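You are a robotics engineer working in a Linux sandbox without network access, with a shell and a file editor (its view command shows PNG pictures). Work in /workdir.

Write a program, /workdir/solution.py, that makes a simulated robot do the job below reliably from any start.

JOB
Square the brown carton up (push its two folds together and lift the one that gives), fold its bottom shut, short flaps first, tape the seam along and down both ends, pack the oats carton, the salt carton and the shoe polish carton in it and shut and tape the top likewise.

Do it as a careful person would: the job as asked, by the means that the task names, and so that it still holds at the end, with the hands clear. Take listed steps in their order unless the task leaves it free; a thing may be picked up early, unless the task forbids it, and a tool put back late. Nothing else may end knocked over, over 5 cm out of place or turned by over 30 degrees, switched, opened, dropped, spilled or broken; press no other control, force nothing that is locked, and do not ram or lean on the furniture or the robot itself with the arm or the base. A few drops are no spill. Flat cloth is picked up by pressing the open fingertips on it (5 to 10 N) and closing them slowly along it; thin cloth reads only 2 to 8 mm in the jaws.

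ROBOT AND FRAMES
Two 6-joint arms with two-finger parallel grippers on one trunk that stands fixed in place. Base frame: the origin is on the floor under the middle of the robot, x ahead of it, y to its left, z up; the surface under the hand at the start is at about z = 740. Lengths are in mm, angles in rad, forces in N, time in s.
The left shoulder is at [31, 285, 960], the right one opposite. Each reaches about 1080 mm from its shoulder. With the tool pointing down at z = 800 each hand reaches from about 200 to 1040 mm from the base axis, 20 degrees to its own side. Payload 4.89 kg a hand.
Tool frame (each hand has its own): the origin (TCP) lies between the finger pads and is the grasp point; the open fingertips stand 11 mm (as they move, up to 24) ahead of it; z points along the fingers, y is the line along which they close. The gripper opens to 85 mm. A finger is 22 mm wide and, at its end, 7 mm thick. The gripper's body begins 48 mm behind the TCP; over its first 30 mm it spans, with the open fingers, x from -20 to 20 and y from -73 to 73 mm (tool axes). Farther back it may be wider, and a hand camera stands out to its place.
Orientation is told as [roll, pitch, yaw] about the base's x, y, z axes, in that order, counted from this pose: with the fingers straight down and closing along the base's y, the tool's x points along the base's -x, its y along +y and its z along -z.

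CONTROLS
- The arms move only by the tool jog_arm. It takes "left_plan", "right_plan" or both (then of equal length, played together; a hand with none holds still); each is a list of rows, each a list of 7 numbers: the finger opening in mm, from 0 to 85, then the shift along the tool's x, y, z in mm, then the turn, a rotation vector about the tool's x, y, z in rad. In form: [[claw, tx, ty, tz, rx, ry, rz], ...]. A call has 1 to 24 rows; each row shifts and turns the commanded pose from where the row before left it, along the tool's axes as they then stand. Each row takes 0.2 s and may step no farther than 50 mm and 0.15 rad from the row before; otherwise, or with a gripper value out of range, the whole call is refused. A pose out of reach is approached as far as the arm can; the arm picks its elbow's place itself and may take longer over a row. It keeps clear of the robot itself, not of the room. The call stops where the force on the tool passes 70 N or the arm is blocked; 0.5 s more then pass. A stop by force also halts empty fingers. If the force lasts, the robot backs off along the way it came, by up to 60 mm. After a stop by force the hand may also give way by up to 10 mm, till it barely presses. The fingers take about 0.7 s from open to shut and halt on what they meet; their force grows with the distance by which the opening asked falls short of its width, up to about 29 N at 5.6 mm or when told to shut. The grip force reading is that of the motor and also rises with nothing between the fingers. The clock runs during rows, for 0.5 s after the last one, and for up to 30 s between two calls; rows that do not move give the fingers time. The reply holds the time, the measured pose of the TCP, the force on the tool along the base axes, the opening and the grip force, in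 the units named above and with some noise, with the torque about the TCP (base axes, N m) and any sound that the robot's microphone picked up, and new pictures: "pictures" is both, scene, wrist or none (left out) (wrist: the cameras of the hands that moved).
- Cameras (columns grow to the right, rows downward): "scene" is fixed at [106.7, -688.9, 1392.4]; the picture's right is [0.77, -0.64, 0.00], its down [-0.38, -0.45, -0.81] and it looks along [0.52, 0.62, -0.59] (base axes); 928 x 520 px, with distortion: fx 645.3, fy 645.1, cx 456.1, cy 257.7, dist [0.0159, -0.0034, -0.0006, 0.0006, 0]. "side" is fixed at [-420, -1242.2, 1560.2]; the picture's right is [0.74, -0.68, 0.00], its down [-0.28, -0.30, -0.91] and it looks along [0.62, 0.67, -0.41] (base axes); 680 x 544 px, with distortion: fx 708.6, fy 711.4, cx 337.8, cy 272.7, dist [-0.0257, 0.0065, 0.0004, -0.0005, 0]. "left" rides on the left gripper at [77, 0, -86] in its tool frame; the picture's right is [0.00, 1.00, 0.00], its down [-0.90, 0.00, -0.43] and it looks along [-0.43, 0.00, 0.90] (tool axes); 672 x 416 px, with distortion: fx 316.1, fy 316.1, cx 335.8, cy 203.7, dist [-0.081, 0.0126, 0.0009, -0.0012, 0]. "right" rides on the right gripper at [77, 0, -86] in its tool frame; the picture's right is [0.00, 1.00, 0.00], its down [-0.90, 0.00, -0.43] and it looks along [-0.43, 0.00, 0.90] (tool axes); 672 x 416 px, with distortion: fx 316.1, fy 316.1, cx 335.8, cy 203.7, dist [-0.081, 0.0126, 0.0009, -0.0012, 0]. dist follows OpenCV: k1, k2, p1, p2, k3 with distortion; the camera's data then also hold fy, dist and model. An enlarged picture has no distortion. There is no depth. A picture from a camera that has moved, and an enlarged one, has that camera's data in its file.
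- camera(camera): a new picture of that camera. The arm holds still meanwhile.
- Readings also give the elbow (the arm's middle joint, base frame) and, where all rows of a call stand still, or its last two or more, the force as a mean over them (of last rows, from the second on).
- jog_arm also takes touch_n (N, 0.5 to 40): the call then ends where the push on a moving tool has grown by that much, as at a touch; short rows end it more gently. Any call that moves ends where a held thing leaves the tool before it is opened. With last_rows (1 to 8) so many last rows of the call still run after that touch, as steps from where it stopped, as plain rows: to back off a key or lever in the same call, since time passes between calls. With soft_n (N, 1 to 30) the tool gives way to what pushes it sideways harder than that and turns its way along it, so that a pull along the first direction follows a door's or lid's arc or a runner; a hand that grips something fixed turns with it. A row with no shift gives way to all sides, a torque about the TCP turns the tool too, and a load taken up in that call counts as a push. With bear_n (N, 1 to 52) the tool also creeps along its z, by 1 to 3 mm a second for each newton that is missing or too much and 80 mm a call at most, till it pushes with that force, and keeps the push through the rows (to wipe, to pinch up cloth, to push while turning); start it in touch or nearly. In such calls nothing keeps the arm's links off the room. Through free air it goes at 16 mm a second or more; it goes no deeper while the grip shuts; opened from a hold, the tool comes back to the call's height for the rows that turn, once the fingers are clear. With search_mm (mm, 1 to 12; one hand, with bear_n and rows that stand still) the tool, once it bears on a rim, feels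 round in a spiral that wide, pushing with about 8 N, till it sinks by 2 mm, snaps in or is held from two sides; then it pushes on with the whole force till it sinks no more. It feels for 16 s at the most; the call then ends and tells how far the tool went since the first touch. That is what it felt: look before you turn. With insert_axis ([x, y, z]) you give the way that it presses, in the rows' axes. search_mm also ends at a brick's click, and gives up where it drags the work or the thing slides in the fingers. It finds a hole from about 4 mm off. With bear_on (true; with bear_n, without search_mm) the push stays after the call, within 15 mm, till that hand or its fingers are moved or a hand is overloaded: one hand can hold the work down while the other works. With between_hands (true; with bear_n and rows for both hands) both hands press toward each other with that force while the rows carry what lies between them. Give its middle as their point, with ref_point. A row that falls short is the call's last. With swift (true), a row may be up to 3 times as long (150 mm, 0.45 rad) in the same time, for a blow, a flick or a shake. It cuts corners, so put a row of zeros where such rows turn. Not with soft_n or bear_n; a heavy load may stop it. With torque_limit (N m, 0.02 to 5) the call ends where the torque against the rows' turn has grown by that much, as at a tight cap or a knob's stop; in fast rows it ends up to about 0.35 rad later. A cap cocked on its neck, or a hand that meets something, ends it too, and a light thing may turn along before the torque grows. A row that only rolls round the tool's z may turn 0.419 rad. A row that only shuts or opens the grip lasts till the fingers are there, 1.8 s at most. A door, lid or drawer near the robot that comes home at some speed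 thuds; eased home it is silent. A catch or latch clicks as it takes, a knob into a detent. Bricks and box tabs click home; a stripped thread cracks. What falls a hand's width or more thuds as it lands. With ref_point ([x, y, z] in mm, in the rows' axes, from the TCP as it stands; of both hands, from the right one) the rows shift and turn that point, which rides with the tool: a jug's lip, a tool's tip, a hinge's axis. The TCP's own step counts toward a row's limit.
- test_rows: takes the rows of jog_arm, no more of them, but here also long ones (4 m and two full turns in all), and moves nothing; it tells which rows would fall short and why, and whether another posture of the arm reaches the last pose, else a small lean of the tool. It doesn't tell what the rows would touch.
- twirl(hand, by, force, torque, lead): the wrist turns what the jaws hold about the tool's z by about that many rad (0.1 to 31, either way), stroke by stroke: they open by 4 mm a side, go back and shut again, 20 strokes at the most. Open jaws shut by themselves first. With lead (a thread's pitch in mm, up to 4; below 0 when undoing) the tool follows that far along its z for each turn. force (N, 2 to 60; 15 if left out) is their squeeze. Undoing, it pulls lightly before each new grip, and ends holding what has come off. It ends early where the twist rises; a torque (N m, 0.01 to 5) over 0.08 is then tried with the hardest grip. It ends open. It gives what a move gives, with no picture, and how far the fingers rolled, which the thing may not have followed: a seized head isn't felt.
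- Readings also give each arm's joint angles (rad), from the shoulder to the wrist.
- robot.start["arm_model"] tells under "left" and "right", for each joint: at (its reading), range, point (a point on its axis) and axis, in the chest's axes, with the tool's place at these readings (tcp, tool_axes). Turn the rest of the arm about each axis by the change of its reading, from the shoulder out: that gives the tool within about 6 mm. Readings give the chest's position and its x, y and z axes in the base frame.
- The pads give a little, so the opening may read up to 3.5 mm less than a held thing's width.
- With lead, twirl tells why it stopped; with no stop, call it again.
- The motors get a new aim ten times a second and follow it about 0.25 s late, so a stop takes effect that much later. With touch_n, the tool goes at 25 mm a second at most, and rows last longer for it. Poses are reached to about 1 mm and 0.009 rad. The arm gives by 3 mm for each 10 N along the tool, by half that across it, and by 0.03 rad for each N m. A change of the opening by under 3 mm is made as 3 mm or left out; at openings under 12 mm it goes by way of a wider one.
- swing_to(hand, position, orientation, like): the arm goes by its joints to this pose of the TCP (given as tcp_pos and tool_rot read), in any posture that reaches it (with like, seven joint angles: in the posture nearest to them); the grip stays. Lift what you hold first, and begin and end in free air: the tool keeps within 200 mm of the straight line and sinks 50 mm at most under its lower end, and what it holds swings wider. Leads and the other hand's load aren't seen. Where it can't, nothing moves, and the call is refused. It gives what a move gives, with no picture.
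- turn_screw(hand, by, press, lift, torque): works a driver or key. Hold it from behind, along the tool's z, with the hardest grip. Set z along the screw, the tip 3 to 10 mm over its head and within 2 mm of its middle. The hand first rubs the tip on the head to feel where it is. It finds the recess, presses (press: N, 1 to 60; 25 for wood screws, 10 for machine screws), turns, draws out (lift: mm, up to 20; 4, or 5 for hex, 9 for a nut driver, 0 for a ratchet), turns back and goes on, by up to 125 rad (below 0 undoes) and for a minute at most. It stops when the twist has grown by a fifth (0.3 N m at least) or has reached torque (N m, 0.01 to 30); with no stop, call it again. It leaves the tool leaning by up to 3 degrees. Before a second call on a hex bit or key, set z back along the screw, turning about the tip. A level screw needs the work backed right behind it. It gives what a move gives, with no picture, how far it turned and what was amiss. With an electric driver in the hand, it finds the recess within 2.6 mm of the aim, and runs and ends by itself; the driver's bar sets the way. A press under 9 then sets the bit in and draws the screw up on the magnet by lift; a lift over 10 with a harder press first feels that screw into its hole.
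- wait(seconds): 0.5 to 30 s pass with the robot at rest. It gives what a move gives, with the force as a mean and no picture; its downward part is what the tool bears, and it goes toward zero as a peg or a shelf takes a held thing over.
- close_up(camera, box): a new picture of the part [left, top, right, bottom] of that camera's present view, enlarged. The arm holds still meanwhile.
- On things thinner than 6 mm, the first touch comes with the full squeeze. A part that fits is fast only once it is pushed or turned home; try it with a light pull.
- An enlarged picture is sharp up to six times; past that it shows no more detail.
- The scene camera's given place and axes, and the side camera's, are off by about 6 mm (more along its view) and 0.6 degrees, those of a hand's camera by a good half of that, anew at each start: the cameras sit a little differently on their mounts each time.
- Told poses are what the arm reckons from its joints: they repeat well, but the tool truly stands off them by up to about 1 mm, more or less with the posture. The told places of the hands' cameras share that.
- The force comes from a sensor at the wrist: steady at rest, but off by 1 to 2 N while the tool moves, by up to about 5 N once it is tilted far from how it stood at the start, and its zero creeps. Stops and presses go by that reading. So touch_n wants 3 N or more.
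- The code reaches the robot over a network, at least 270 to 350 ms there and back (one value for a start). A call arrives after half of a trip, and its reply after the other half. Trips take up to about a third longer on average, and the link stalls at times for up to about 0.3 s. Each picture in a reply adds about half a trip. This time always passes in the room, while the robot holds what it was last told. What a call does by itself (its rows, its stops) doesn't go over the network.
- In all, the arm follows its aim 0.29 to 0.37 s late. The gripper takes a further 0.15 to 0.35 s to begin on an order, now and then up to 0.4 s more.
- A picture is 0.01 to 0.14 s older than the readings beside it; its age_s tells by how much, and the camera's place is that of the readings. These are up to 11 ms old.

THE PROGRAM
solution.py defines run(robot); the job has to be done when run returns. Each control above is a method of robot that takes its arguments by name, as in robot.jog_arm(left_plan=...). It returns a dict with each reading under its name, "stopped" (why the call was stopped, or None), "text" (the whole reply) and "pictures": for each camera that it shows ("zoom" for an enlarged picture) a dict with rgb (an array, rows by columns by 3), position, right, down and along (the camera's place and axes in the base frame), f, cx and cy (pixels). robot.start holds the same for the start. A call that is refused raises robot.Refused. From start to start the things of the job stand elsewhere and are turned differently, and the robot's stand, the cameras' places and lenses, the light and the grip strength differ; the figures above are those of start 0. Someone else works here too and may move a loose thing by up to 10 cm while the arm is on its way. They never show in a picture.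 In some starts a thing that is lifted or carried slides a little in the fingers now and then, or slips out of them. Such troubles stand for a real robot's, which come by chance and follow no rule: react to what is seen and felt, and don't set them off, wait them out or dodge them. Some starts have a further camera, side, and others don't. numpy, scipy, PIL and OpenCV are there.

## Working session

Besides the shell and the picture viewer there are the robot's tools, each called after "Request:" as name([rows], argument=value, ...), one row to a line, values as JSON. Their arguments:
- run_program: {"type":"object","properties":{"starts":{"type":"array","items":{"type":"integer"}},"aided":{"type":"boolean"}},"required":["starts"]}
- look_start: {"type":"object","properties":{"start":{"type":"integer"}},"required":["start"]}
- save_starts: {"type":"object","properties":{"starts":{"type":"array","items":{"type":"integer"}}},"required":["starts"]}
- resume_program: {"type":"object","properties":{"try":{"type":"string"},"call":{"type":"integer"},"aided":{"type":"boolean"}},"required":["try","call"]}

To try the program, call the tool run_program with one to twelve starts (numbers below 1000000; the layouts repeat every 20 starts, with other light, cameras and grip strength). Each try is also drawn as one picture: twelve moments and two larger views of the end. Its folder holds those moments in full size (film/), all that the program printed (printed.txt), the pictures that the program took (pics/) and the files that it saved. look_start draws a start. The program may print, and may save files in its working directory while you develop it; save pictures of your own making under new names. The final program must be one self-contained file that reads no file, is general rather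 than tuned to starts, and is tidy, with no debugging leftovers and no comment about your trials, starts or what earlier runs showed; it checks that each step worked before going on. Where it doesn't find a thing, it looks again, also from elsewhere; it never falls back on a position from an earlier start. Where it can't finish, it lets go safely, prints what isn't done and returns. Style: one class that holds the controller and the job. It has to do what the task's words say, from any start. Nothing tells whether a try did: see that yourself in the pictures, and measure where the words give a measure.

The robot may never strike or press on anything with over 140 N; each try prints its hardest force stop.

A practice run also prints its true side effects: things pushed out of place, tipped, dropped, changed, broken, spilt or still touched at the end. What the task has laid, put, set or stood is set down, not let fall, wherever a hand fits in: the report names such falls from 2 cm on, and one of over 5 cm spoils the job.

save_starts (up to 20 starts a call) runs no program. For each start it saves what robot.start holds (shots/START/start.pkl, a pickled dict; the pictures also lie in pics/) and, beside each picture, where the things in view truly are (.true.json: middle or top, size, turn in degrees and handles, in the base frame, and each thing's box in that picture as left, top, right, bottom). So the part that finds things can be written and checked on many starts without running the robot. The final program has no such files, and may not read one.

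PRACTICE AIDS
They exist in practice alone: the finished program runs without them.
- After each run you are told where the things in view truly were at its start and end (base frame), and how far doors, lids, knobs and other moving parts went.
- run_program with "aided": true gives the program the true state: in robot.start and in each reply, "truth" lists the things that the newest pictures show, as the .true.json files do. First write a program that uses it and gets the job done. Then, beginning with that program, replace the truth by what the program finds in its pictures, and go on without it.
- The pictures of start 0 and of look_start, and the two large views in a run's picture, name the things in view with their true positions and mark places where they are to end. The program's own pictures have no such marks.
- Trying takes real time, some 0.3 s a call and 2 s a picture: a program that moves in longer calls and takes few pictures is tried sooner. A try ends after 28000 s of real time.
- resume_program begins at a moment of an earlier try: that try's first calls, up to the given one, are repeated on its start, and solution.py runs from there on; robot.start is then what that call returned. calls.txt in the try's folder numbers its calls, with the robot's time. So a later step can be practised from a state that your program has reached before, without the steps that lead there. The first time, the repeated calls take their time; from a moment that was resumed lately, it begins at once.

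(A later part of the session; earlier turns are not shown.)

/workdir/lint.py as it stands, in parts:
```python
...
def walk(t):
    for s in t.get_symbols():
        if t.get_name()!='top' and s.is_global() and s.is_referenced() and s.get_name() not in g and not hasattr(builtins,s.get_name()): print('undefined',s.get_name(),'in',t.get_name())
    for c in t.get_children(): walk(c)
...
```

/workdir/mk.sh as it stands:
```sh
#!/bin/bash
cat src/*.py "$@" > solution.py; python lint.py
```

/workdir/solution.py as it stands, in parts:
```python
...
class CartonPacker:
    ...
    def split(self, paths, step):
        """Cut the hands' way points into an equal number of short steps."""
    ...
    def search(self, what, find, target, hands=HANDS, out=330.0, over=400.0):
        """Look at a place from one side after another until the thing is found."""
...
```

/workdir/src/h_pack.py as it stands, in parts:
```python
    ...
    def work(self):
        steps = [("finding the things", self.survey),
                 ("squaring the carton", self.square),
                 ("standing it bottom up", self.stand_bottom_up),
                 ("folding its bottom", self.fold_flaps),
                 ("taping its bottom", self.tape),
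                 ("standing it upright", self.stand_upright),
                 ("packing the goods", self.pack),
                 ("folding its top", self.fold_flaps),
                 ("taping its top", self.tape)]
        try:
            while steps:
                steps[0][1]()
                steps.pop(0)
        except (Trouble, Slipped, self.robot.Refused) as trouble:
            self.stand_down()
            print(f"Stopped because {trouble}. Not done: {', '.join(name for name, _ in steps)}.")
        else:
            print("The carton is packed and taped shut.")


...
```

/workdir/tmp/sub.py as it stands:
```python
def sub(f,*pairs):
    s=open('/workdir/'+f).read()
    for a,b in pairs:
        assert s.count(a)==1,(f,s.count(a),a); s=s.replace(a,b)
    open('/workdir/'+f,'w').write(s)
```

View /workdir/tmp/m.png

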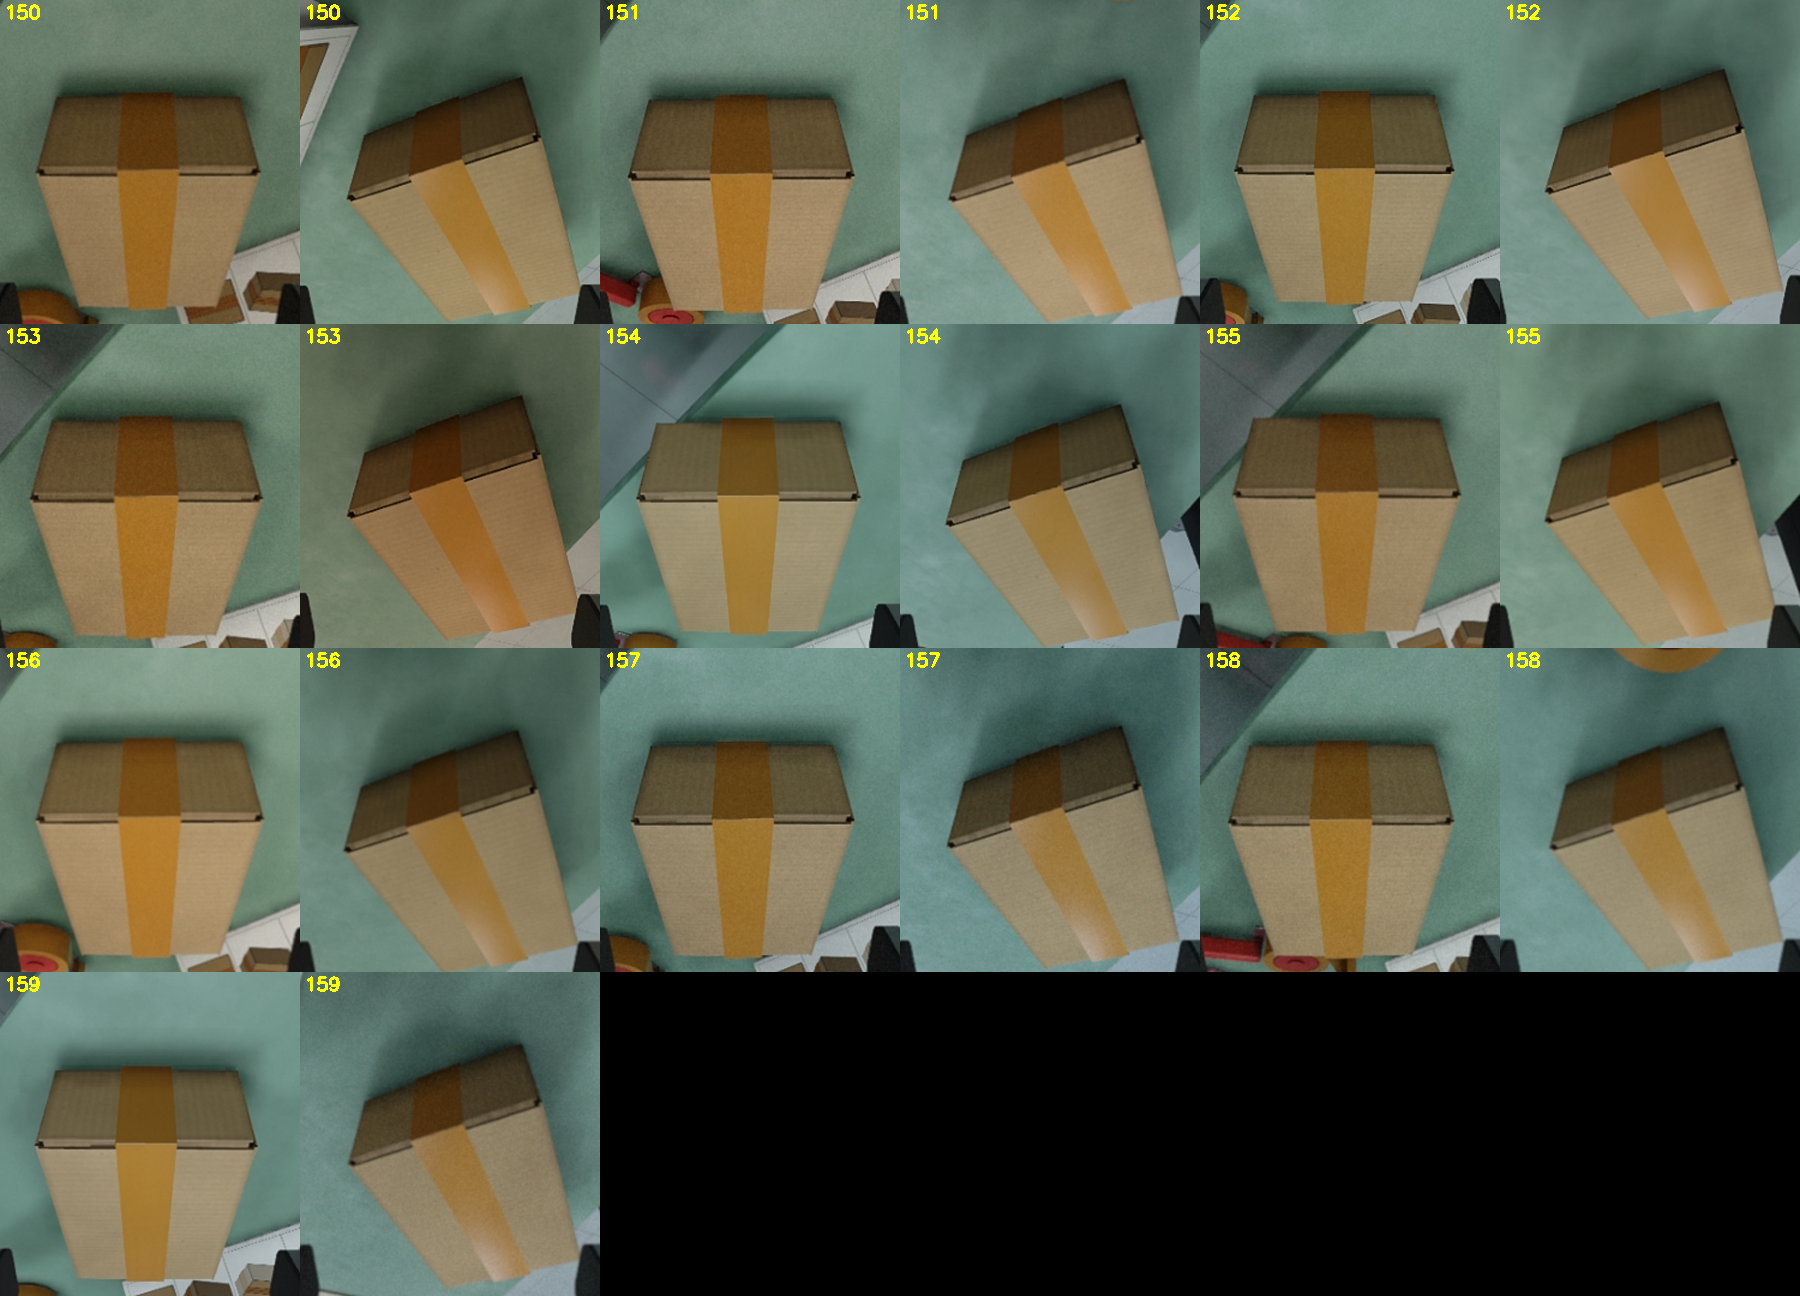

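```bash
cd /workdir; PYTHONPATH=tmp python - <<'E'
from sub import sub
sub('src/h_pack.py',('''        except (Trouble, Slipped, self.robot.Refused) as trouble:
''','''        except Exception as trouble:
'''))
E
./mk.sh; python - <<'E'
import re,ast
s=open('/workdir/solution.py').read(); L=s.split('\n')
print(len(L),'lines; long:',[i+1 for i,l in enumerate(L) if len(l)>120],'trailing:',[i+1 for i,l in enumerate(L) if l!=l.rstrip()])
for i,l in enumerate(L):
    if '# -----' in l and (L[i-1]!='' or L[i-2]==''or L[i+1]!=''): print('spacing',i+1,repr(L[i-2]),repr(L[i-1]))
T=ast.parse(s)
names=[n.name for n in ast.walk(T) if isinstance(n,(ast.FunctionDef,ast.ClassDef))]+[x.id for n in T.body if isinstance(n,ast.Assign) for x in ast.walk(n) if isinstance(x,ast.Name) and isinstance(x.ctx,ast.Store)]
print('used once:',[n for n in set(names) if len(re.findall(r'\b'+n+r'\b',s))<2])
for f in ast.walk(T):
    if isinstance(f,ast.FunctionDef):
        st={x.id for x in ast.walk(f) if isinstance(x,ast.Name) and isinstance(x.ctx,ast.Store)}|{a.arg for a in f.args.args}; ld={x.id for x in ast.walk(f) if isinstance(x,ast.Name) and isinstance(x.ctx,ast.Load)}
        if st-ld-{'_','self'}: print('unused',f.name,st-ld-{'_','self'})
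print([l for l in L if re.search(r'open\(|pickle|truth|print\(',l)])
E
```

```text
1540 lines; long: [] trailing: []
used once: ['run', '__init__']
['    def footprint(self, points, place, margin):', '        return np.any([self.footprint(points, place, margin) for points, place in things], axis=0)', '        free |= self.footprint(patch(207, 137), self.flat, 9.0)', '            print(f"Stopped because {trouble}. Not done: {\', \'.join(name for name, _ in steps)}.")', '            print("The carton is packed and taped shut.")']
```

Request:
run_program(starts=[160,161,162,163,164,165,166,167,168,169])

```text
start 160: the program ran to its end; ended at 1093 s after 412 calls; force stops 0; side effects: none; picture: runs/081_start160/film.png
truly, at the start (base frame, mm): brown carton middle [553.0, -139.0, 742.0], turned -83.0 degrees; oats carton middle [715.0, 93.0, 760.0], turned 119.0 degrees; brown carton inside top [509.0, -145.0, 828.0], turned -83.0 degrees; salt carton middle [513.0, 136.0, 758.0], turned -109.0 degrees; shoe polish carton middle [421.0, 36.0, 755.0], turned -93.0 degrees; brown carton right top flap middle [668.0, -331.0, 745.0], turned to -0.0 degrees (shut 90.0, open 0.0); brown carton back top flap middle [667.0, -296.0, 752.0], turned to 0.0 degrees (shut 90.0, open 0.0); brown carton right wall middle [579.0, -343.0, 745.0], turned to 2.0 degrees (shut 90.0, open 0.0); brown carton back wall middle [574.0, -308.0, 752.0], turned to 178.0 degrees (shut 90.0, open 0.0); brown carton right bottom flap middle [490.0, -354.0, 745.0], turned to -0.0 degrees (shut 90.0, open 0.0); leaflet middle [835.0, -231.0, 873.0], turned -89.0 degrees; brown carton back bottom flap middle [481.0, -320.0, 752.0], turned to 0.0 degrees (shut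 90.0, open 0.0); red tape gun middle [583.0, -611.0, 769.0], turned 11.0 degrees; brown carton left wall middle [548.0, -104.0, 749.0], turned to 2.0 degrees (shut 90.0, open 0.0); eight tile middle [540.0, 360.0, 777.0], turned -90.0 degrees; brown carton left top flap middle [638.0, -93.0, 749.0], turned to 0.0 degrees (shut 90.0, open 0.0)
truly, at the end (base frame, mm): brown carton middle [613.0, -207.0, 792.0], turned -45.0 degrees; oats carton middle [495.0, -210.0, 767.0], turned 36.0 degrees; brown carton inside top [552.0, -268.0, 748.0], turned -45.0 degrees; salt carton middle [599.0, -337.0, 765.0], turned 46.0 degrees; shoe polish carton middle [540.0, -278.0, 758.0], turned -132.0 degrees; brown carton left top flap middle [496.0, -213.0, 839.0], turned to 89.7 degrees (shut 90.0, open 0.0); brown carton left wall middle [466.0, -183.0, 792.0], turned to 89.9 degrees (shut 90.0, open 0.0); brown carton right top flap middle [608.0, -324.0, 839.0], turned to 89.7 degrees (shut 90.0, open 0.0); brown carton right wall middle [639.0, -354.0, 792.0], turned to 89.9 degrees (shut 90.0, open 0.0); brown carton front top flap middle [583.0, -237.0, 843.0], turned to 90.0 degrees (shut 90.0, open 0.0); brown carton back top flap middle [522.0, -300.0, 843.0], turned to 89.7 degrees (shut 90.0, open 0.0); brown carton left bottom flap middle [496.0, -213.0, 745.0], turned to 89.7 degrees (shut 90.0, open 0.0); red tape gun middle [591.0, -608.0, 769.0], turned 11.0 degrees; brown carton back wall middle [491.0, -330.0, 792.0], turned to 90.1 degrees (shut 90.0, open 0.0); brown carton right bottom flap middle [608.0, -324.0, 745.0], turned to 89.7 degrees (shut 90.0, open 0.0); leaflet middle [835.0, -231.0, 873.0], turned -89.0 degrees
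truly, parts that move: brown carton right top flap turns from 90 (shut) to 0 (open) degrees: -0 at the start, -0 to 97.3 on the way, 89.7 at the end; brown carton back top flap turns from 90 (shut) to 0 (open) degrees: 0 at the start, -0.4 to 90.3 on the way, 89.7 at the end; brown carton right wall turns from 90 (shut) to 0 (open) degrees: 2 at the start, 2 to 129.4 on the way, 89.9 at the end; brown carton back wall turns from 90 (shut) to 0 (open) degrees: 178 at the start, 50.6 to 178 on the way, 90.1 at the end; brown carton right bottom flap turns from 90 (shut) to 0 (open) degrees: -0 at the start, -0 to 97.2 on the way, 89.7 at the end; brown carton back bottom flap turns from 90 (shut) to 0 (open) degrees: 0 at the start, 0 to 90.3 on the way, 90 at the end; brown carton left wall turns from 90 (shut) to 0 (open) degrees: 2 at the start, 2 to 129.4 on the way, 89.9 at the end; brown carton left top flap turns from 90 (shut) to 0 (open) degrees: 0 at the start, 0 to 95.6 on the way, 89.7 at the end
The carton is packed and taped shut.

start 161: the program ran to its end; ended at 1056 s after 398 calls; force stops 0; side effects: none; picture: runs/081_start161/film.png
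truly, at the start (base frame, mm): brown carton middle [650.0, -183.0, 742.0], turned -81.0 degrees; oats carton middle [666.0, -10.0, 760.0], turned 177.0 degrees; brown carton inside top [606.0, -190.0, 828.0], turned -81.0 degrees; salt carton middle [691.0, 111.0, 758.0], turned -3.0 degrees; shoe polish carton middle [841.0, -98.0, 755.0], turned -175.0 degrees; brown carton back bottom flap middle [584.0, -365.0, 752.0], turned to 0.0 degrees (shut 90.0, open 0.0); brown carton right bottom flap middle [593.0, -399.0, 745.0], turned to -0.0 degrees (shut 90.0, open 0.0); brown carton back wall middle [677.0, -351.0, 752.0], turned to 178.0 degrees (shut 90.0, open 0.0); brown carton front bottom flap middle [558.0, -197.0, 742.0], turned to 0.0 degrees (shut 90.0, open 0.0); brown carton right wall middle [682.0, -386.0, 745.0], turned to 2.0 degrees (shut 90.0, open 0.0); brown carton left bottom flap middle [556.0, -162.0, 749.0], turned to 0.0 degrees (shut 90.0, open 0.0); eight tile middle [690.0, 360.0, 777.0], turned -90.0 degrees; brown carton left wall middle [645.0, -148.0, 749.0], turned to 2.0 degrees (shut 90.0, open 0.0); brown carton back top flap middle [769.0, -336.0, 752.0], turned to 0.0 degrees (shut 90.0, open 0.0); brown carton right top flap middle [771.0, -372.0, 745.0], turned to -0.0 degrees (shut 90.0, open 0.0); three tile middle [690.0, 410.0, 777.0], turned -90.0 degrees
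truly, at the end (base frame, mm): brown carton middle [684.0, -168.0, 792.0], turned -44.0 degrees; oats carton middle [562.0, -177.0, 767.0], turned 40.0 degrees; brown carton inside top [623.0, -230.0, 748.0], turned -44.0 degrees; salt carton middle [670.0, -304.0, 765.0], turned -140.0 degrees; shoe polish carton middle [614.0, -244.0, 758.0], turned 45.0 degrees; brown carton left top flap middle [567.0, -176.0, 839.0], turned to 89.8 degrees (shut 90.0, open 0.0); brown carton left wall middle [536.0, -146.0, 792.0], turned to 89.8 degrees (shut 90.0, open 0.0); brown carton right top flap middle [680.0, -285.0, 839.0], turned to 89.8 degrees (shut 90.0, open 0.0); brown carton right wall middle [711.0, -315.0, 792.0], turned to 89.8 degrees (shut 90.0, open 0.0); brown carton front top flap middle [654.0, -199.0, 843.0], turned to 90.0 degrees (shut 90.0, open 0.0); brown carton back top flap middle [593.0, -262.0, 843.0], turned to 89.8 degrees (shut 90.0, open 0.0); brown carton left bottom flap middle [567.0, -176.0, 745.0], turned to 89.7 degrees (shut 90.0, open 0.0); brown carton back wall middle [563.0, -293.0, 792.0], turned to 90.2 degrees (shut 90.0, open 0.0); brown carton right bottom flap middle [680.0, -285.0, 745.0], turned to 89.7 degrees (shut 90.0, open 0.0); red tape gun middle [773.0, -586.0, 769.0], turned 22.0 degrees; brown carton front bottom flap middle [654.0, -199.0, 742.0], turned to 90.0 degrees (shut 90.0, open 0.0)
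truly, parts that move: brown carton back bottom flap turns from 90 (shut) to 0 (open) degrees: 0 at the start, 0 to 90.3 on the way, 90 at the end; brown carton right bottom flap turns from 90 (shut) to 0 (open) degrees: -0 at the start, -0 to 96.2 on the way, 89.7 at the end; brown carton back wall turns from 90 (shut) to 0 (open) degrees: 178 at the start, 50.8 to 178 on the way, 90.2 at the end; brown carton front bottom flap turns from 90 (shut) to 0 (open) degrees: 0 at the start, -0.5 to 90.3 on the way, 90 at the end; brown carton right wall turns from 90 (shut) to 0 (open) degrees: 2 at the start, 2 to 129.2 on the way, 89.8 at the end; brown carton left bottom flap turns from 90 (shut) to 0 (open) degrees: 0 at the start, 0 to 96.3 on the way, 89.7 at the end; brown carton left wall turns from 90 (shut) to 0 (open) degrees: 2 at the start, 2 to 129.2 on the way, 89.8 at the end; brown carton back top flap turns from 90 (shut) to 0 (open) degrees: 0 at the start, -0.3 to 90.3 on the way, 89.8 at the end
The carton is packed and taped shut.

start 162: the program ran to its end; ended at 1233 s after 440 calls; force stops 0; side effects: none; picture: runs/081_start162/film.png
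truly, at the start (base frame, mm): brown carton middle [611.0, -37.0, 742.0], turned -103.0 degrees; oats carton middle [796.0, 183.0, 760.0], turned -124.0 degrees; brown carton inside top [567.0, -27.0, 828.0], turned -103.0 degrees; salt carton middle [617.0, 203.0, 758.0], turned 56.0 degrees; shoe polish carton middle [464.0, 182.0, 755.0], turned -113.0 degrees; eight tile middle [590.0, 460.0, 777.0], turned -90.0 degrees; seven tile middle [660.0, 460.0, 777.0], turned -90.0 degrees; brown carton back bottom flap middle [481.0, -181.0, 752.0], turned to 0.0 degrees (shut 90.0, open 0.0); brown carton back wall middle [572.0, -203.0, 752.0], turned to 178.0 degrees (shut 90.0, open 0.0); brown carton right bottom flap middle [477.0, -217.0, 745.0], turned to -0.0 degrees (shut 90.0, open 0.0); brown carton right wall middle [564.0, -237.0, 745.0], turned to 2.0 degrees (shut 90.0, open 0.0); three tile middle [590.0, 510.0, 777.0], turned -90.0 degrees; six tile middle [660.0, 510.0, 777.0], turned -90.0 degrees; brown carton back top flap middle [664.0, -224.0, 752.0], turned to 0.0 degrees (shut 90.0, open 0.0); brown carton right top flap middle [652.0, -257.0, 745.0], turned to -0.0 degrees (shut 90.0, open 0.0); brown carton left bottom flap middle [531.0, 17.0, 749.0], turned to 0.0 degrees (shut 90.0, open 0.0)
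truly, at the end (base frame, mm): brown carton middle [665.0, -116.0, 792.0], turned -45.0 degrees; oats carton middle [544.0, -119.0, 767.0], turned 37.0 degrees; brown carton inside top [603.0, -177.0, 748.0], turned -45.0 degrees; salt carton middle [651.0, -247.0, 765.0], turned -134.0 degrees; shoe polish carton middle [592.0, -190.0, 758.0], turned 44.0 degrees; brown carton left top flap middle [548.0, -122.0, 839.0], turned to 89.8 degrees (shut 90.0, open 0.0); brown carton left wall middle [517.0, -91.0, 792.0], turned to 89.7 degrees (shut 90.0, open 0.0); brown carton right top flap middle [659.0, -233.0, 839.0], turned to 89.8 degrees (shut 90.0, open 0.0); brown carton right wall middle [689.0, -264.0, 792.0], turned to 89.7 degrees (shut 90.0, open 0.0); brown carton front top flap middle [634.0, -147.0, 843.0], turned to 90.0 degrees (shut 90.0, open 0.0); brown carton back top flap middle [573.0, -209.0, 843.0], turned to 89.8 degrees (shut 90.0, open 0.0); brown carton left bottom flap middle [548.0, -122.0, 745.0], turned to 89.7 degrees (shut 90.0, open 0.0); red tape gun middle [640.0, -483.0, 769.0], turned -5.0 degrees; brown carton back wall middle [542.0, -239.0, 792.0], turned to 90.3 degrees (shut 90.0, open 0.0); brown carton right bottom flap middle [659.0, -233.0, 745.0], turned to 89.7 degrees (shut 90.0, open 0.0); brown carton front bottom flap middle [634.0, -147.0, 742.0], turned to 90.0 degrees (shut 90.0, open 0.0)
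truly, parts that move: brown carton back bottom flap turns from 90 (shut) to 0 (open) degrees: 0 at the start, 0 to 90.3 on the way, 90 at the end; brown carton back wall turns from 90 (shut) to 0 (open) degrees: 178 at the start, 50.7 to 178 on the way, 90.3 at the end; brown carton right bottom flap turns from 90 (shut) to 0 (open) degrees: -0 at the start, -0 to 95.9 on the way, 89.7 at the end; brown carton right wall turns from 90 (shut) to 0 (open) degrees: 2 at the start, 2 to 129.3 on the way, 89.7 at the end; brown carton back top flap turns from 90 (shut) to 0 (open) degrees: 0 at the start, -0.4 to 90.3 on the way, 89.8 at the end; brown carton right top flap turns from 90 (shut) to 0 (open) degrees: -0 at the start, -0 to 97.4 on the way, 89.8 at the end; brown carton left bottom flap turns from 90 (shut) to 0 (open) degrees: 0 at the start, 0 to 95.3 on the way, 89.7 at the end; brown carton front bottom flap turns from 90 (shut) to 0 (open) degrees: 0 at the start, -0.7 to 90.3 on the way, 90 at the end
The carton is packed and taped shut.

start 163: the program ran to its end; ended at 1042 s after 387 calls; force stops 0; side effects: none; picture: runs/081_start163/film.png
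truly, at the start (base frame, mm): brown carton middle [529.0, -165.0, 742.0], turned -58.0 degrees; oats carton middle [839.0, 87.0, 760.0], turned 120.0 degrees; brown carton inside top [492.0, -189.0, 828.0], turned -58.0 degrees; salt carton middle [660.0, 174.0, 758.0], turned 149.0 degrees; shoe polish carton middle [675.0, 75.0, 755.0], turned -161.0 degrees; red tape gun middle [668.0, -507.0, 769.0], turned 1.0 degrees; brown carton back bottom flap middle [541.0, -359.0, 752.0], turned to 0.0 degrees (shut 90.0, open 0.0); brown carton right bottom flap middle [563.0, -386.0, 745.0], turned to -0.0 degrees (shut 90.0, open 0.0); brown carton back wall middle [620.0, -308.0, 752.0], turned to 178.0 degrees (shut 90.0, open 0.0); brown carton left top flap middle [587.0, -87.0, 749.0], turned to 0.0 degrees (shut 90.0, open 0.0); brown carton back top flap middle [699.0, -258.0, 752.0], turned to 0.0 degrees (shut 90.0, open 0.0); eight tile middle [590.0, 410.0, 777.0], turned -90.0 degrees; seven tile middle [660.0, 410.0, 777.0], turned -90.0 degrees; brown carton front top flap middle [609.0, -115.0, 742.0], turned to 0.0 degrees (shut 90.0, open 0.0); brown carton left wall middle [511.0, -135.0, 749.0], turned to 2.0 degrees (shut 90.0, open 0.0); three tile middle [590.0, 460.0, 777.0], turned -90.0 degrees
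truly, at the end (base frame, mm): brown carton middle [667.0, -115.0, 792.0], turned -46.0 degrees; oats carton middle [545.0, -116.0, 767.0], turned 37.0 degrees; brown carton inside top [604.0, -176.0, 748.0], turned -46.0 degrees; salt carton middle [641.0, -252.0, 765.0], turned 30.0 degrees; shoe polish carton middle [591.0, -189.0, 758.0], turned 45.0 degrees; brown carton left top flap middle [550.0, -120.0, 839.0], turned to 89.8 degrees (shut 90.0, open 0.0); brown carton right top flap middle [659.0, -232.0, 839.0], turned to 89.8 degrees (shut 90.0, open 0.0); brown carton left wall middle [519.0, -89.0, 792.0], turned to 89.8 degrees (shut 90.0, open 0.0); brown carton right wall middle [689.0, -263.0, 792.0], turned to 89.8 degrees (shut 90.0, open 0.0); brown carton back top flap middle [573.0, -207.0, 843.0], turned to 89.7 degrees (shut 90.0, open 0.0); brown carton front top flap middle [636.0, -145.0, 843.0], turned to 90.0 degrees (shut 90.0, open 0.0); brown carton left bottom flap middle [550.0, -120.0, 745.0], turned to 89.7 degrees (shut 90.0, open 0.0); red tape gun middle [672.0, -503.0, 769.0], turned 2.0 degrees; brown carton back wall middle [542.0, -237.0, 792.0], turned to 90.2 degrees (shut 90.0, open 0.0); leaflet middle [958.0, -242.0, 873.0], turned -96.0 degrees; brown carton back bottom flap middle [573.0, -207.0, 742.0], turned to 90.0 degrees (shut 90.0, open 0.0)
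truly, parts that move: brown carton back bottom flap turns from 90 (shut) to 0 (open) degrees: 0 at the start, 0 to 90.3 on the way, 90 at the end; brown carton right bottom flap turns from 90 (shut) to 0 (open) degrees: -0 at the start, -0 to 97.2 on the way, 89.7 at the end; brown carton back wall turns from 90 (shut) to 0 (open) degrees: 178 at the start, 50.6 to 178 on the way, 90.2 at the end; brown carton left top flap turns from 90 (shut) to 0 (open) degrees: 0 at the start, 0 to 96.4 on the way, 89.8 at the end; brown carton back top flap turns from 90 (shut) to 0 (open) degrees: 0 at the start, -0.4 to 90.3 on the way, 89.7 at the end; brown carton front top flap turns from 90 (shut) to 0 (open) degrees: 0 at the start, -1 to 90.3 on the way, 90 at the end; brown carton left wall turns from 90 (shut) to 0 (open) degrees: 2 at the start, 2 to 129.4 on the way, 89.8 at the end; brown carton left bottom flap turns from 90 (shut) to 0 (open) degrees: 0 at the start, 0 to 96.5 on the way, 89.7 at the end
The carton is packed and taped shut.

start 164: the program ran to its end; ended at 1071 s after 396 calls; force stops 0; side effects: none; picture: runs/081_start164/film.png
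truly, at the start (base frame, mm): brown carton middle [695.0, -115.0, 742.0], turned -92.0 degrees; oats carton middle [840.0, 231.0, 760.0], turned -16.0 degrees; brown carton inside top [650.0, -114.0, 828.0], turned -92.0 degrees; salt carton middle [799.0, 119.0, 758.0], turned -76.0 degrees; shoe polish carton middle [538.0, 75.0, 755.0], turned 5.0 degrees; brown carton back wall middle [689.0, -285.0, 752.0], turned to 178.0 degrees (shut 90.0, open 0.0); brown carton back bottom flap middle [595.0, -282.0, 752.0], turned to 0.0 degrees (shut 90.0, open 0.0); brown carton right wall middle [688.0, -320.0, 745.0], turned to 2.0 degrees (shut 90.0, open 0.0); brown carton right bottom flap middle [598.0, -317.0, 745.0], turned to -0.0 degrees (shut 90.0, open 0.0); brown carton back top flap middle [783.0, -288.0, 752.0], turned to 0.0 degrees (shut 90.0, open 0.0); brown carton front bottom flap middle [601.0, -112.0, 742.0], turned to 0.0 degrees (shut 90.0, open 0.0); brown carton left wall middle [696.0, -80.0, 749.0], turned to 2.0 degrees (shut 90.0, open 0.0); brown carton left bottom flap middle [606.0, -77.0, 749.0], turned to 0.0 degrees (shut 90.0, open 0.0); brown carton front top flap middle [788.0, -118.0, 742.0], turned to 0.0 degrees (shut 90.0, open 0.0); red tape gun middle [700.0, -494.0, 769.0], turned 17.0 degrees; brown carton left top flap middle [786.0, -83.0, 749.0], turned to 0.0 degrees (shut 90.0, open 0.0)
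truly, at the end (base frame, mm): brown carton middle [674.0, -116.0, 792.0], turned -45.0 degrees; oats carton middle [558.0, -119.0, 767.0], turned -147.0 degrees; brown carton inside top [612.0, -177.0, 748.0], turned -45.0 degrees; salt carton middle [659.0, -250.0, 765.0], turned -136.0 degrees; shoe polish carton middle [602.0, -192.0, 758.0], turned -134.0 degrees; brown carton left top flap middle [557.0, -121.0, 839.0], turned to 89.8 degrees (shut 90.0, open 0.0); brown carton left wall middle [526.0, -91.0, 792.0], turned to 89.9 degrees (shut 90.0, open 0.0); brown carton right top flap middle [668.0, -233.0, 839.0], turned to 89.8 degrees (shut 90.0, open 0.0); brown carton right wall middle [698.0, -264.0, 792.0], turned to 89.9 degrees (shut 90.0, open 0.0); brown carton front top flap middle [643.0, -146.0, 843.0], turned to 90.1 degrees (shut 90.0, open 0.0); brown carton back top flap middle [581.0, -208.0, 843.0], turned to 89.8 degrees (shut 90.0, open 0.0); brown carton left bottom flap middle [557.0, -121.0, 745.0], turned to 89.7 degrees (shut 90.0, open 0.0); red tape gun middle [706.0, -494.0, 769.0], turned 17.0 degrees; brown carton back wall middle [551.0, -238.0, 792.0], turned to 90.1 degrees (shut 90.0, open 0.0); brown carton right bottom flap middle [668.0, -233.0, 745.0], turned to 89.7 degrees (shut 90.0, open 0.0); brown carton front bottom flap middle [643.0, -146.0, 742.0], turned to 90.0 degrees (shut 90.0, open 0.0)
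truly, parts that move: brown carton back wall turns from 90 (shut) to 0 (open) degrees: 178 at the start, 50.7 to 178 on the way, 90.1 at the end; brown carton back bottom flap turns from 90 (shut) to 0 (open) degrees: 0 at the start, 0 to 90.3 on the way, 90 at the end; brown carton right wall turns from 90 (shut) to 0 (open) degrees: 2 at the start, 2 to 129.3 on the way, 89.9 at the end; brown carton right bottom flap turns from 90 (shut) to 0 (open) degrees: -0 at the start, -0 to 96.5 on the way, 89.7 at the end; brown carton back top flap turns from 90 (shut) to 0 (open) degrees: 0 at the start, -0.5 to 90.3 on the way, 89.8 at the end; brown carton front bottom flap turns from 90 (shut) to 0 (open) degrees: 0 at the start, -0.7 to 90.3 on the way, 90 at the end; brown carton left wall turns from 90 (shut) to 0 (open) degrees: 2 at the start, 2 to 129.3 on the way, 89.9 at the end; brown carton left bottom flap turns from 90 (shut) to 0 (open) degrees: 0 at the start, 0 to 95.9 on the way, 89.7 at the end
The carton is packed and taped shut.

start 165: the program ran to its end; ended at 1025 s after 388 calls; force stops 0; side effects: none; picture: runs/081_start165/film.png
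truly, at the start (base frame, mm): brown carton middle [700.0, -102.0, 742.0], turned -108.0 degrees; oats carton middle [782.0, 127.0, 760.0], turned 150.0 degrees; brown carton inside top [657.0, -88.0, 828.0], turned -108.0 degrees; salt carton middle [642.0, 154.0, 758.0], turned 13.0 degrees; shoe polish carton middle [513.0, 136.0, 755.0], turned 163.0 degrees; eight tile middle [640.0, 410.0, 777.0], turned -90.0 degrees; brown carton back wall middle [646.0, -263.0, 752.0], turned to 178.0 degrees (shut 90.0, open 0.0); brown carton right wall middle [635.0, -297.0, 745.0], turned to 2.0 degrees (shut 90.0, open 0.0); brown carton right bottom flap middle [550.0, -269.0, 745.0], turned to -0.0 degrees (shut 90.0, open 0.0); brown carton back bottom flap middle [557.0, -234.0, 752.0], turned to 0.0 degrees (shut 90.0, open 0.0); brown carton right top flap middle [721.0, -325.0, 745.0], turned to -0.0 degrees (shut 90.0, open 0.0); brown carton back top flap middle [735.0, -293.0, 752.0], turned to 0.0 degrees (shut 90.0, open 0.0); seven tile middle [710.0, 410.0, 777.0], turned -90.0 degrees; three tile middle [640.0, 460.0, 777.0], turned -90.0 degrees; six tile middle [710.0, 460.0, 777.0], turned -90.0 degrees; zero tile middle [640.0, 510.0, 777.0], turned -90.0 degrees
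truly, at the end (base frame, mm): brown carton middle [664.0, -115.0, 792.0], turned -45.0 degrees; oats carton middle [546.0, -118.0, 767.0], turned 36.0 degrees; brown carton inside top [603.0, -177.0, 748.0], turned -45.0 degrees; salt carton middle [646.0, -252.0, 765.0], turned -138.0 degrees; shoe polish carton middle [589.0, -190.0, 758.0], turned 46.0 degrees; brown carton left top flap middle [547.0, -122.0, 839.0], turned to 89.8 degrees (shut 90.0, open 0.0); brown carton left wall middle [516.0, -91.0, 792.0], turned to 89.9 degrees (shut 90.0, open 0.0); brown carton right top flap middle [658.0, -232.0, 839.0], turned to 89.8 degrees (shut 90.0, open 0.0); brown carton right wall middle [689.0, -263.0, 792.0], turned to 89.9 degrees (shut 90.0, open 0.0); brown carton back top flap middle [572.0, -208.0, 843.0], turned to 89.8 degrees (shut 90.0, open 0.0); brown carton front top flap middle [633.0, -146.0, 843.0], turned to 90.1 degrees (shut 90.0, open 0.0); brown carton left bottom flap middle [547.0, -122.0, 745.0], turned to 89.7 degrees (shut 90.0, open 0.0); red tape gun middle [713.0, -503.0, 769.0], turned 10.0 degrees; brown carton back wall middle [541.0, -239.0, 792.0], turned to 90.1 degrees (shut 90.0, open 0.0); brown carton right bottom flap middle [658.0, -232.0, 745.0], turned to 89.7 degrees (shut 90.0, open 0.0); brown carton front bottom flap middle [633.0, -146.0, 742.0], turned to 90.0 degrees (shut 90.0, open 0.0)
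truly, parts that move: brown carton back wall turns from 90 (shut) to 0 (open) degrees: 178 at the start, 51.4 to 178 on the way, 90.1 at the end; brown carton right wall turns from 90 (shut) to 0 (open) degrees: 2 at the start, 2 to 128.6 on the way, 89.9 at the end; brown carton right bottom flap turns from 90 (shut) to 0 (open) degrees: -0 at the start, -0 to 96.8 on the way, 89.7 at the end; brown carton back bottom flap turns from 90 (shut) to 0 (open) degrees: 0 at the start, 0 to 90.3 on the way, 90 at the end; brown carton right top flap turns from 90 (shut) to 0 (open) degrees: -0 at the start, -0 to 95.9 on the way, 89.8 at the end; brown carton back top flap turns from 90 (shut) to 0 (open) degrees: 0 at the start, -0.5 to 90.3 on the way, 89.8 at the end; brown carton left bottom flap turns from 90 (shut) to 0 (open) degrees: 0 at the start, 0 to 96.2 on the way, 89.7 at the end; brown carton front bottom flap turns from 90 (shut) to 0 (open) degrees: 0 at the start, -0.6 to 90.3 on the way, 90 at the end
The carton is packed and taped shut.

start 166: the program ran to its end; ended at 1017 s after 386 calls; force stops 0; side effects: none; picture: runs/081_start166/film.png
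truly, at the start (base frame, mm): brown carton middle [645.0, -230.0, 742.0], turned -90.0 degrees; oats carton middle [727.0, 35.0, 760.0], turned -97.0 degrees; brown carton inside top [600.0, -230.0, 828.0], turned -90.0 degrees; salt carton middle [844.0, 33.0, 758.0], turned 64.0 degrees; shoe polish carton middle [638.0, 44.0, 755.0], turned 102.0 degrees; brown carton back wall middle [645.0, -400.0, 752.0], turned to 178.0 degrees (shut 90.0, open 0.0); brown carton right wall middle [645.0, -435.0, 745.0], turned to 2.0 degrees (shut 90.0, open 0.0); brown carton back top flap middle [739.0, -400.0, 752.0], turned to 0.0 degrees (shut 90.0, open 0.0); brown carton right top flap middle [735.0, -435.0, 745.0], turned to -0.0 degrees (shut 90.0, open 0.0); brown carton back bottom flap middle [551.0, -400.0, 752.0], turned to 0.0 degrees (shut 90.0, open 0.0); brown carton right bottom flap middle [555.0, -435.0, 745.0], turned to -0.0 degrees (shut 90.0, open 0.0); eight tile middle [640.0, 310.0, 777.0], turned -90.0 degrees; red tape gun middle [669.0, -671.0, 769.0], turned 10.0 degrees; brown carton front top flap middle [739.0, -230.0, 742.0], turned to 0.0 degrees (shut 90.0, open 0.0); three tile middle [640.0, 360.0, 777.0], turned -90.0 degrees; seven tile middle [710.0, 310.0, 777.0], turned -90.0 degrees
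truly, at the end (base frame, mm): brown carton middle [665.0, -127.0, 792.0], turned -45.0 degrees; oats carton middle [544.0, -133.0, 767.0], turned -142.0 degrees; brown carton inside top [603.0, -188.0, 748.0], turned -45.0 degrees; salt carton middle [653.0, -260.0, 765.0], turned -134.0 degrees; shoe polish carton middle [592.0, -204.0, 758.0], turned 45.0 degrees; brown carton left top flap middle [548.0, -133.0, 839.0], turned to 89.8 degrees (shut 90.0, open 0.0); brown carton left wall middle [517.0, -103.0, 792.0], turned to 89.8 degrees (shut 90.0, open 0.0); brown carton right top flap middle [659.0, -244.0, 839.0], turned to 89.8 degrees (shut 90.0, open 0.0); brown carton right wall middle [690.0, -274.0, 792.0], turned to 89.8 degrees (shut 90.0, open 0.0); brown carton front top flap middle [634.0, -157.0, 843.0], turned to 90.1 degrees (shut 90.0, open 0.0); brown carton back top flap middle [573.0, -220.0, 843.0], turned to 89.8 degrees (shut 90.0, open 0.0); brown carton left bottom flap middle [548.0, -133.0, 745.0], turned to 89.7 degrees (shut 90.0, open 0.0); brown carton right bottom flap middle [659.0, -244.0, 745.0], turned to 89.7 degrees (shut 90.0, open 0.0); brown carton back wall middle [543.0, -250.0, 792.0], turned to 90.2 degrees (shut 90.0, open 0.0); brown carton front bottom flap middle [634.0, -157.0, 742.0], turned to 90.0 degrees (shut 90.0, open 0.0); brown carton back bottom flap middle [573.0, -220.0, 742.0], turned to 90.0 degrees (shut 90.0, open 0.0)
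truly, parts that move: brown carton back wall turns from 90 (shut) to 0 (open) degrees: 178 at the start, 50.6 to 178 on the way, 90.2 at the end; brown carton right wall turns from 90 (shut) to 0 (open) degrees: 2 at the start, 2 to 129.4 on the way, 89.8 at the end; brown carton back top flap turns from 90 (shut) to 0 (open) degrees: 0 at the start, -0.4 to 90.3 on the way, 89.8 at the end; brown carton right top flap turns from 90 (shut) to 0 (open) degrees: -0 at the start, -0 to 97.6 on the way, 89.8 at the end; brown carton back bottom flap turns from 90 (shut) to 0 (open) degrees: 0 at the start, 0 to 90.3 on the way, 90 at the end; brown carton right bottom flap turns from 90 (shut) to 0 (open) degrees: -0 at the start, -0 to 97 on the way, 89.7 at the end; brown carton front top flap turns from 90 (shut) to 0 (open) degrees: 0 at the start, 0 to 90.3 on the way, 90.1 at the end; brown carton left bottom flap turns from 90 (shut) to 0 (open) degrees: 0 at the start, 0 to 95.7 on the way, 89.7 at the end
The carton is packed and taped shut.

start 167: the program ran to its end; ended at 1134 s after 418 calls; force stops 0; side effects: none; picture: runs/081_start167/film.png
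truly, at the start (base frame, mm): brown carton middle [645.0, -80.0, 742.0], turned -90.0 degrees; oats carton middle [693.0, 189.0, 760.0], turned -106.0 degrees; brown carton inside top [600.0, -80.0, 828.0], turned -90.0 degrees; salt carton middle [531.0, 269.0, 758.0], turned -70.0 degrees; shoe polish carton middle [530.0, 133.0, 755.0], turned 98.0 degrees; eight tile middle [640.0, 460.0, 777.0], turned -90.0 degrees; seven tile middle [710.0, 460.0, 777.0], turned -90.0 degrees; three tile middle [640.0, 510.0, 777.0], turned -90.0 degrees; six tile middle [710.0, 510.0, 777.0], turned -90.0 degrees; brown carton back bottom flap middle [551.0, -250.0, 752.0], turned to 0.0 degrees (shut 90.0, open 0.0); zero tile middle [640.0, 560.0, 777.0], turned -90.0 degrees; brown carton right bottom flap middle [555.0, -285.0, 745.0], turned to -0.0 degrees (shut 90.0, open 0.0); five tile middle [710.0, 560.0, 777.0], turned -90.0 degrees; brown carton back wall middle [645.0, -250.0, 752.0], turned to 178.0 degrees (shut 90.0, open 0.0); brown carton front bottom flap middle [551.0, -80.0, 742.0], turned to 0.0 degrees (shut 90.0, open 0.0); brown carton left bottom flap middle [555.0, -45.0, 749.0], turned to 0.0 degrees (shut 90.0, open 0.0)
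truly, at the end (base frame, mm): brown carton middle [666.0, -113.0, 792.0], turned -46.0 degrees; oats carton middle [553.0, -115.0, 767.0], turned 31.0 degrees; brown carton inside top [604.0, -174.0, 748.0], turned -46.0 degrees; salt carton middle [653.0, -245.0, 765.0], turned 46.0 degrees; shoe polish carton middle [593.0, -186.0, 758.0], turned 46.0 degrees; brown carton left top flap middle [549.0, -118.0, 839.0], turned to 89.8 degrees (shut 90.0, open 0.0); brown carton left wall middle [519.0, -87.0, 792.0], turned to 89.9 degrees (shut 90.0, open 0.0); brown carton right top flap middle [659.0, -230.0, 839.0], turned to 89.8 degrees (shut 90.0, open 0.0); brown carton right wall middle [689.0, -261.0, 792.0], turned to 89.9 degrees (shut 90.0, open 0.0); brown carton front top flap middle [635.0, -143.0, 843.0], turned to 90.0 degrees (shut 90.0, open 0.0); brown carton back top flap middle [573.0, -204.0, 843.0], turned to 89.8 degrees (shut 90.0, open 0.0); brown carton left bottom flap middle [549.0, -118.0, 745.0], turned to 89.7 degrees (shut 90.0, open 0.0); red tape gun middle [679.0, -523.0, 769.0], turned 10.0 degrees; brown carton right bottom flap middle [659.0, -230.0, 745.0], turned to 89.7 degrees (shut 90.0, open 0.0); brown carton back wall middle [542.0, -235.0, 792.0], turned to 90.1 degrees (shut 90.0, open 0.0); brown carton front bottom flap middle [635.0, -143.0, 742.0], turned to 90.0 degrees (shut 90.0, open 0.0)
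truly, parts that move: brown carton back bottom flap turns from 90 (shut) to 0 (open) degrees: 0 at the start, 0 to 90.3 on the way, 90 at the end; brown carton right bottom flap turns from 90 (shut) to 0 (open) degrees: -0 at the start, -0 to 98 on the way, 89.7 at the end; brown carton back wall turns from 90 (shut) to 0 (open) degrees: 178 at the start, 50.8 to 178 on the way, 90.1 at the end; brown carton front bottom flap turns from 90 (shut) to 0 (open) degrees: 0 at the start, -0.6 to 90.3 on the way, 90 at the end; brown carton left bottom flap turns from 90 (shut) to 0 (open) degrees: 0 at the start, 0 to 97.8 on the way, 89.7 at the end; brown carton left wall turns from 90 (shut) to 0 (open) degrees: 2 at the start, 2 to 129.2 on the way, 89.9 at the end; brown carton right wall turns from 90 (shut) to 0 (open) degrees: 2 at the start, 2 to 129.2 on the way, 89.9 at the end; brown carton left top flap turns from 90 (shut) to 0 (open) degrees: 0 at the start, 0 to 96.9 on the way, 89.8 at the end
The carton is packed and taped shut.

start 168: the program ran to its end; ended at 1154 s after 432 calls; force stops 0; side effects: none; picture: runs/081_start168/film.png
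truly, at the start (base frame, mm): brown carton middle [578.0, -122.0, 742.0], turned -102.0 degrees; oats carton middle [595.0, 112.0, 760.0], turned 172.0 degrees; brown carton inside top [535.0, -112.0, 828.0], turned -102.0 degrees; salt carton middle [618.0, 214.0, 758.0], turned -138.0 degrees; shoe polish carton middle [472.0, 100.0, 755.0], turned -74.0 degrees; brown carton back top flap middle [636.0, -307.0, 752.0], turned to 0.0 degrees (shut 90.0, open 0.0); red tape gun middle [719.0, -534.0, 769.0], turned 1.0 degrees; brown carton back wall middle [544.0, -288.0, 752.0], turned to 178.0 degrees (shut 90.0, open 0.0); leaflet middle [871.0, -243.0, 873.0], turned -90.0 degrees; seven tile middle [660.0, 460.0, 777.0], turned -90.0 degrees; eight tile middle [590.0, 460.0, 777.0], turned -90.0 degrees; six tile middle [660.0, 510.0, 777.0], turned -90.0 degrees; brown carton right bottom flap middle [448.0, -304.0, 745.0], turned to -0.0 degrees (shut 90.0, open 0.0); three tile middle [590.0, 510.0, 777.0], turned -90.0 degrees; brown carton back bottom flap middle [452.0, -269.0, 752.0], turned to 0.0 degrees (shut 90.0, open 0.0); brown carton front top flap middle [670.0, -141.0, 742.0], turned to 0.0 degrees (shut 90.0, open 0.0)
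truly, at the end (base frame, mm): brown carton middle [643.0, -183.0, 792.0], turned -45.0 degrees; oats carton middle [527.0, -187.0, 767.0], turned 34.0 degrees; brown carton inside top [583.0, -245.0, 748.0], turned -45.0 degrees; salt carton middle [630.0, -316.0, 765.0], turned 45.0 degrees; shoe polish carton middle [572.0, -258.0, 758.0], turned -135.0 degrees; brown carton left top flap middle [527.0, -190.0, 839.0], turned to 89.7 degrees (shut 90.0, open 0.0); brown carton left wall middle [496.0, -160.0, 792.0], turned to 89.8 degrees (shut 90.0, open 0.0); brown carton right top flap middle [639.0, -301.0, 839.0], turned to 89.7 degrees (shut 90.0, open 0.0); brown carton right wall middle [669.0, -331.0, 792.0], turned to 89.8 degrees (shut 90.0, open 0.0); brown carton front top flap middle [613.0, -214.0, 843.0], turned to 90.0 degrees (shut 90.0, open 0.0); brown carton back top flap middle [552.0, -277.0, 843.0], turned to 89.7 degrees (shut 90.0, open 0.0); red tape gun middle [724.0, -536.0, 769.0], turned 1.0 degrees; brown carton left bottom flap middle [527.0, -190.0, 745.0], turned to 89.7 degrees (shut 90.0, open 0.0); brown carton back wall middle [522.0, -307.0, 792.0], turned to 90.2 degrees (shut 90.0, open 0.0); brown carton right bottom flap middle [639.0, -301.0, 745.0], turned to 89.7 degrees (shut 90.0, open 0.0); leaflet middle [879.0, -237.0, 873.0], turned -88.0 degrees
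truly, parts that move: brown carton back top flap turns from 90 (shut) to 0 (open) degrees: 0 at the start, -0.4 to 90.3 on the way, 89.7 at the end; brown carton back wall turns from 90 (shut) to 0 (open) degrees: 178 at the start, 50.2 to 178 on the way, 90.2 at the end; brown carton right bottom flap turns from 90 (shut) to 0 (open) degrees: -0 at the start, -0 to 97.6 on the way, 89.7 at the end; brown carton back bottom flap turns from 90 (shut) to 0 (open) degrees: 0 at the start, 0 to 90.3 on the way, 90 at the end; brown carton front top flap turns from 90 (shut) to 0 (open) degrees: 0 at the start, -0.4 to 90.3 on the way, 90 at the end; brown carton left bottom flap turns from 90 (shut) to 0 (open) degrees: 0 at the start, 0 to 98.7 on the way, 89.7 at the end; brown carton front bottom flap turns from 90 (shut) to 0 (open) degrees: 0 at the start, -0.6 to 90.3 on the way, 90 at the end; brown carton right wall turns from 90 (shut) to 0 (open) degrees: 2 at the start, 2 to 129.8 on the way, 89.8 at the end
The carton is packed and taped shut.

start 169: the program ran to its end; ended at 1032 s after 388 calls; force stops 0; side effects: none; picture: runs/081_start169/film.png
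truly, at the start (base frame, mm): brown carton middle [587.0, -86.0, 742.0], turned -88.0 degrees; oats carton middle [748.0, 194.0, 760.0], turned 176.0 degrees; brown carton inside top [542.0, -88.0, 828.0], turned -88.0 degrees; salt carton middle [589.0, 142.0, 758.0], turned -57.0 degrees; shoe polish carton middle [475.0, 185.0, 755.0], turned 145.0 degrees; brown carton right wall middle [595.0, -291.0, 745.0], turned to 2.0 degrees (shut 90.0, open 0.0); brown carton back wall middle [593.0, -256.0, 752.0], turned to 178.0 degrees (shut 90.0, open 0.0); brown carton right top flap middle [684.0, -288.0, 745.0], turned to -0.0 degrees (shut 90.0, open 0.0); brown carton back top flap middle [687.0, -252.0, 752.0], turned to 0.0 degrees (shut 90.0, open 0.0); brown carton right bottom flap middle [505.0, -295.0, 745.0], turned to -0.0 degrees (shut 90.0, open 0.0); brown carton back bottom flap middle [499.0, -260.0, 752.0], turned to 0.0 degrees (shut 90.0, open 0.0); red tape gun middle [724.0, -485.0, 769.0], turned -7.0 degrees; brown carton front top flap middle [680.0, -83.0, 742.0], turned to 0.0 degrees (shut 90.0, open 0.0); leaflet middle [930.0, -168.0, 873.0], turned -95.0 degrees; brown carton left wall middle [585.0, -51.0, 749.0], turned to 2.0 degrees (shut 90.0, open 0.0); brown carton left top flap middle [675.0, -48.0, 749.0], turned to 0.0 degrees (shut 90.0, open 0.0)
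truly, at the end (base frame, mm): brown carton middle [664.0, -117.0, 792.0], turned -45.0 degrees; oats carton middle [548.0, -120.0, 767.0], turned 34.0 degrees; brown carton inside top [603.0, -178.0, 748.0], turned -45.0 degrees; salt carton middle [652.0, -251.0, 765.0], turned -135.0 degrees; shoe polish carton middle [593.0, -192.0, 758.0], turned 45.0 degrees; brown carton left top flap middle [548.0, -123.0, 839.0], turned to 89.7 degrees (shut 90.0, open 0.0); brown carton left wall middle [517.0, -93.0, 792.0], turned to 89.7 degrees (shut 90.0, open 0.0); brown carton right top flap middle [659.0, -234.0, 839.0], turned to 89.7 degrees (shut 90.0, open 0.0); brown carton right wall middle [689.0, -265.0, 792.0], turned to 89.7 degrees (shut 90.0, open 0.0); brown carton front top flap middle [634.0, -147.0, 843.0], turned to 90.0 degrees (shut 90.0, open 0.0); brown carton back top flap middle [572.0, -210.0, 843.0], turned to 89.7 degrees (shut 90.0, open 0.0); brown carton left bottom flap middle [548.0, -123.0, 745.0], turned to 89.7 degrees (shut 90.0, open 0.0); red tape gun middle [732.0, -487.0, 769.0], turned -6.0 degrees; brown carton back wall middle [542.0, -240.0, 792.0], turned to 90.3 degrees (shut 90.0, open 0.0); brown carton right bottom flap middle [659.0, -234.0, 745.0], turned to 89.7 degrees (shut 90.0, open 0.0); leaflet middle [930.0, -168.0, 873.0], turned -95.0 degrees
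truly, parts that move: brown carton right wall turns from 90 (shut) to 0 (open) degrees: 2 at the start, 2 to 129.3 on the way, 89.7 at the end; brown carton back wall turns from 90 (shut) to 0 (open) degrees: 178 at the start, 50.7 to 178 on the way, 90.3 at the end; brown carton right top flap turns from 90 (shut) to 0 (open) degrees: -0 at the start, -0 to 95.3 on the way, 89.7 at the end; brown carton back top flap turns from 90 (shut) to 0 (open) degrees: 0 at the start, -0.4 to 90.3 on the way, 89.7 at the end; brown carton right bottom flap turns from 90 (shut) to 0 (open) degrees: -0 at the start, -0 to 96.8 on the way, 89.7 at the end; brown carton back bottom flap turns from 90 (shut) to 0 (open) degrees: 0 at the start, 0 to 90.3 on the way, 90 at the end; brown carton front top flap turns from 90 (shut) to 0 (open) degrees: 0 at the start, -0.7 to 90.3 on the way, 90 at the end; brown carton left wall turns from 90 (shut) to 0 (open) degrees: 2 at the start, 2 to 129.3 on the way, 89.7 at the end
The carton is packed and taped shut.
```

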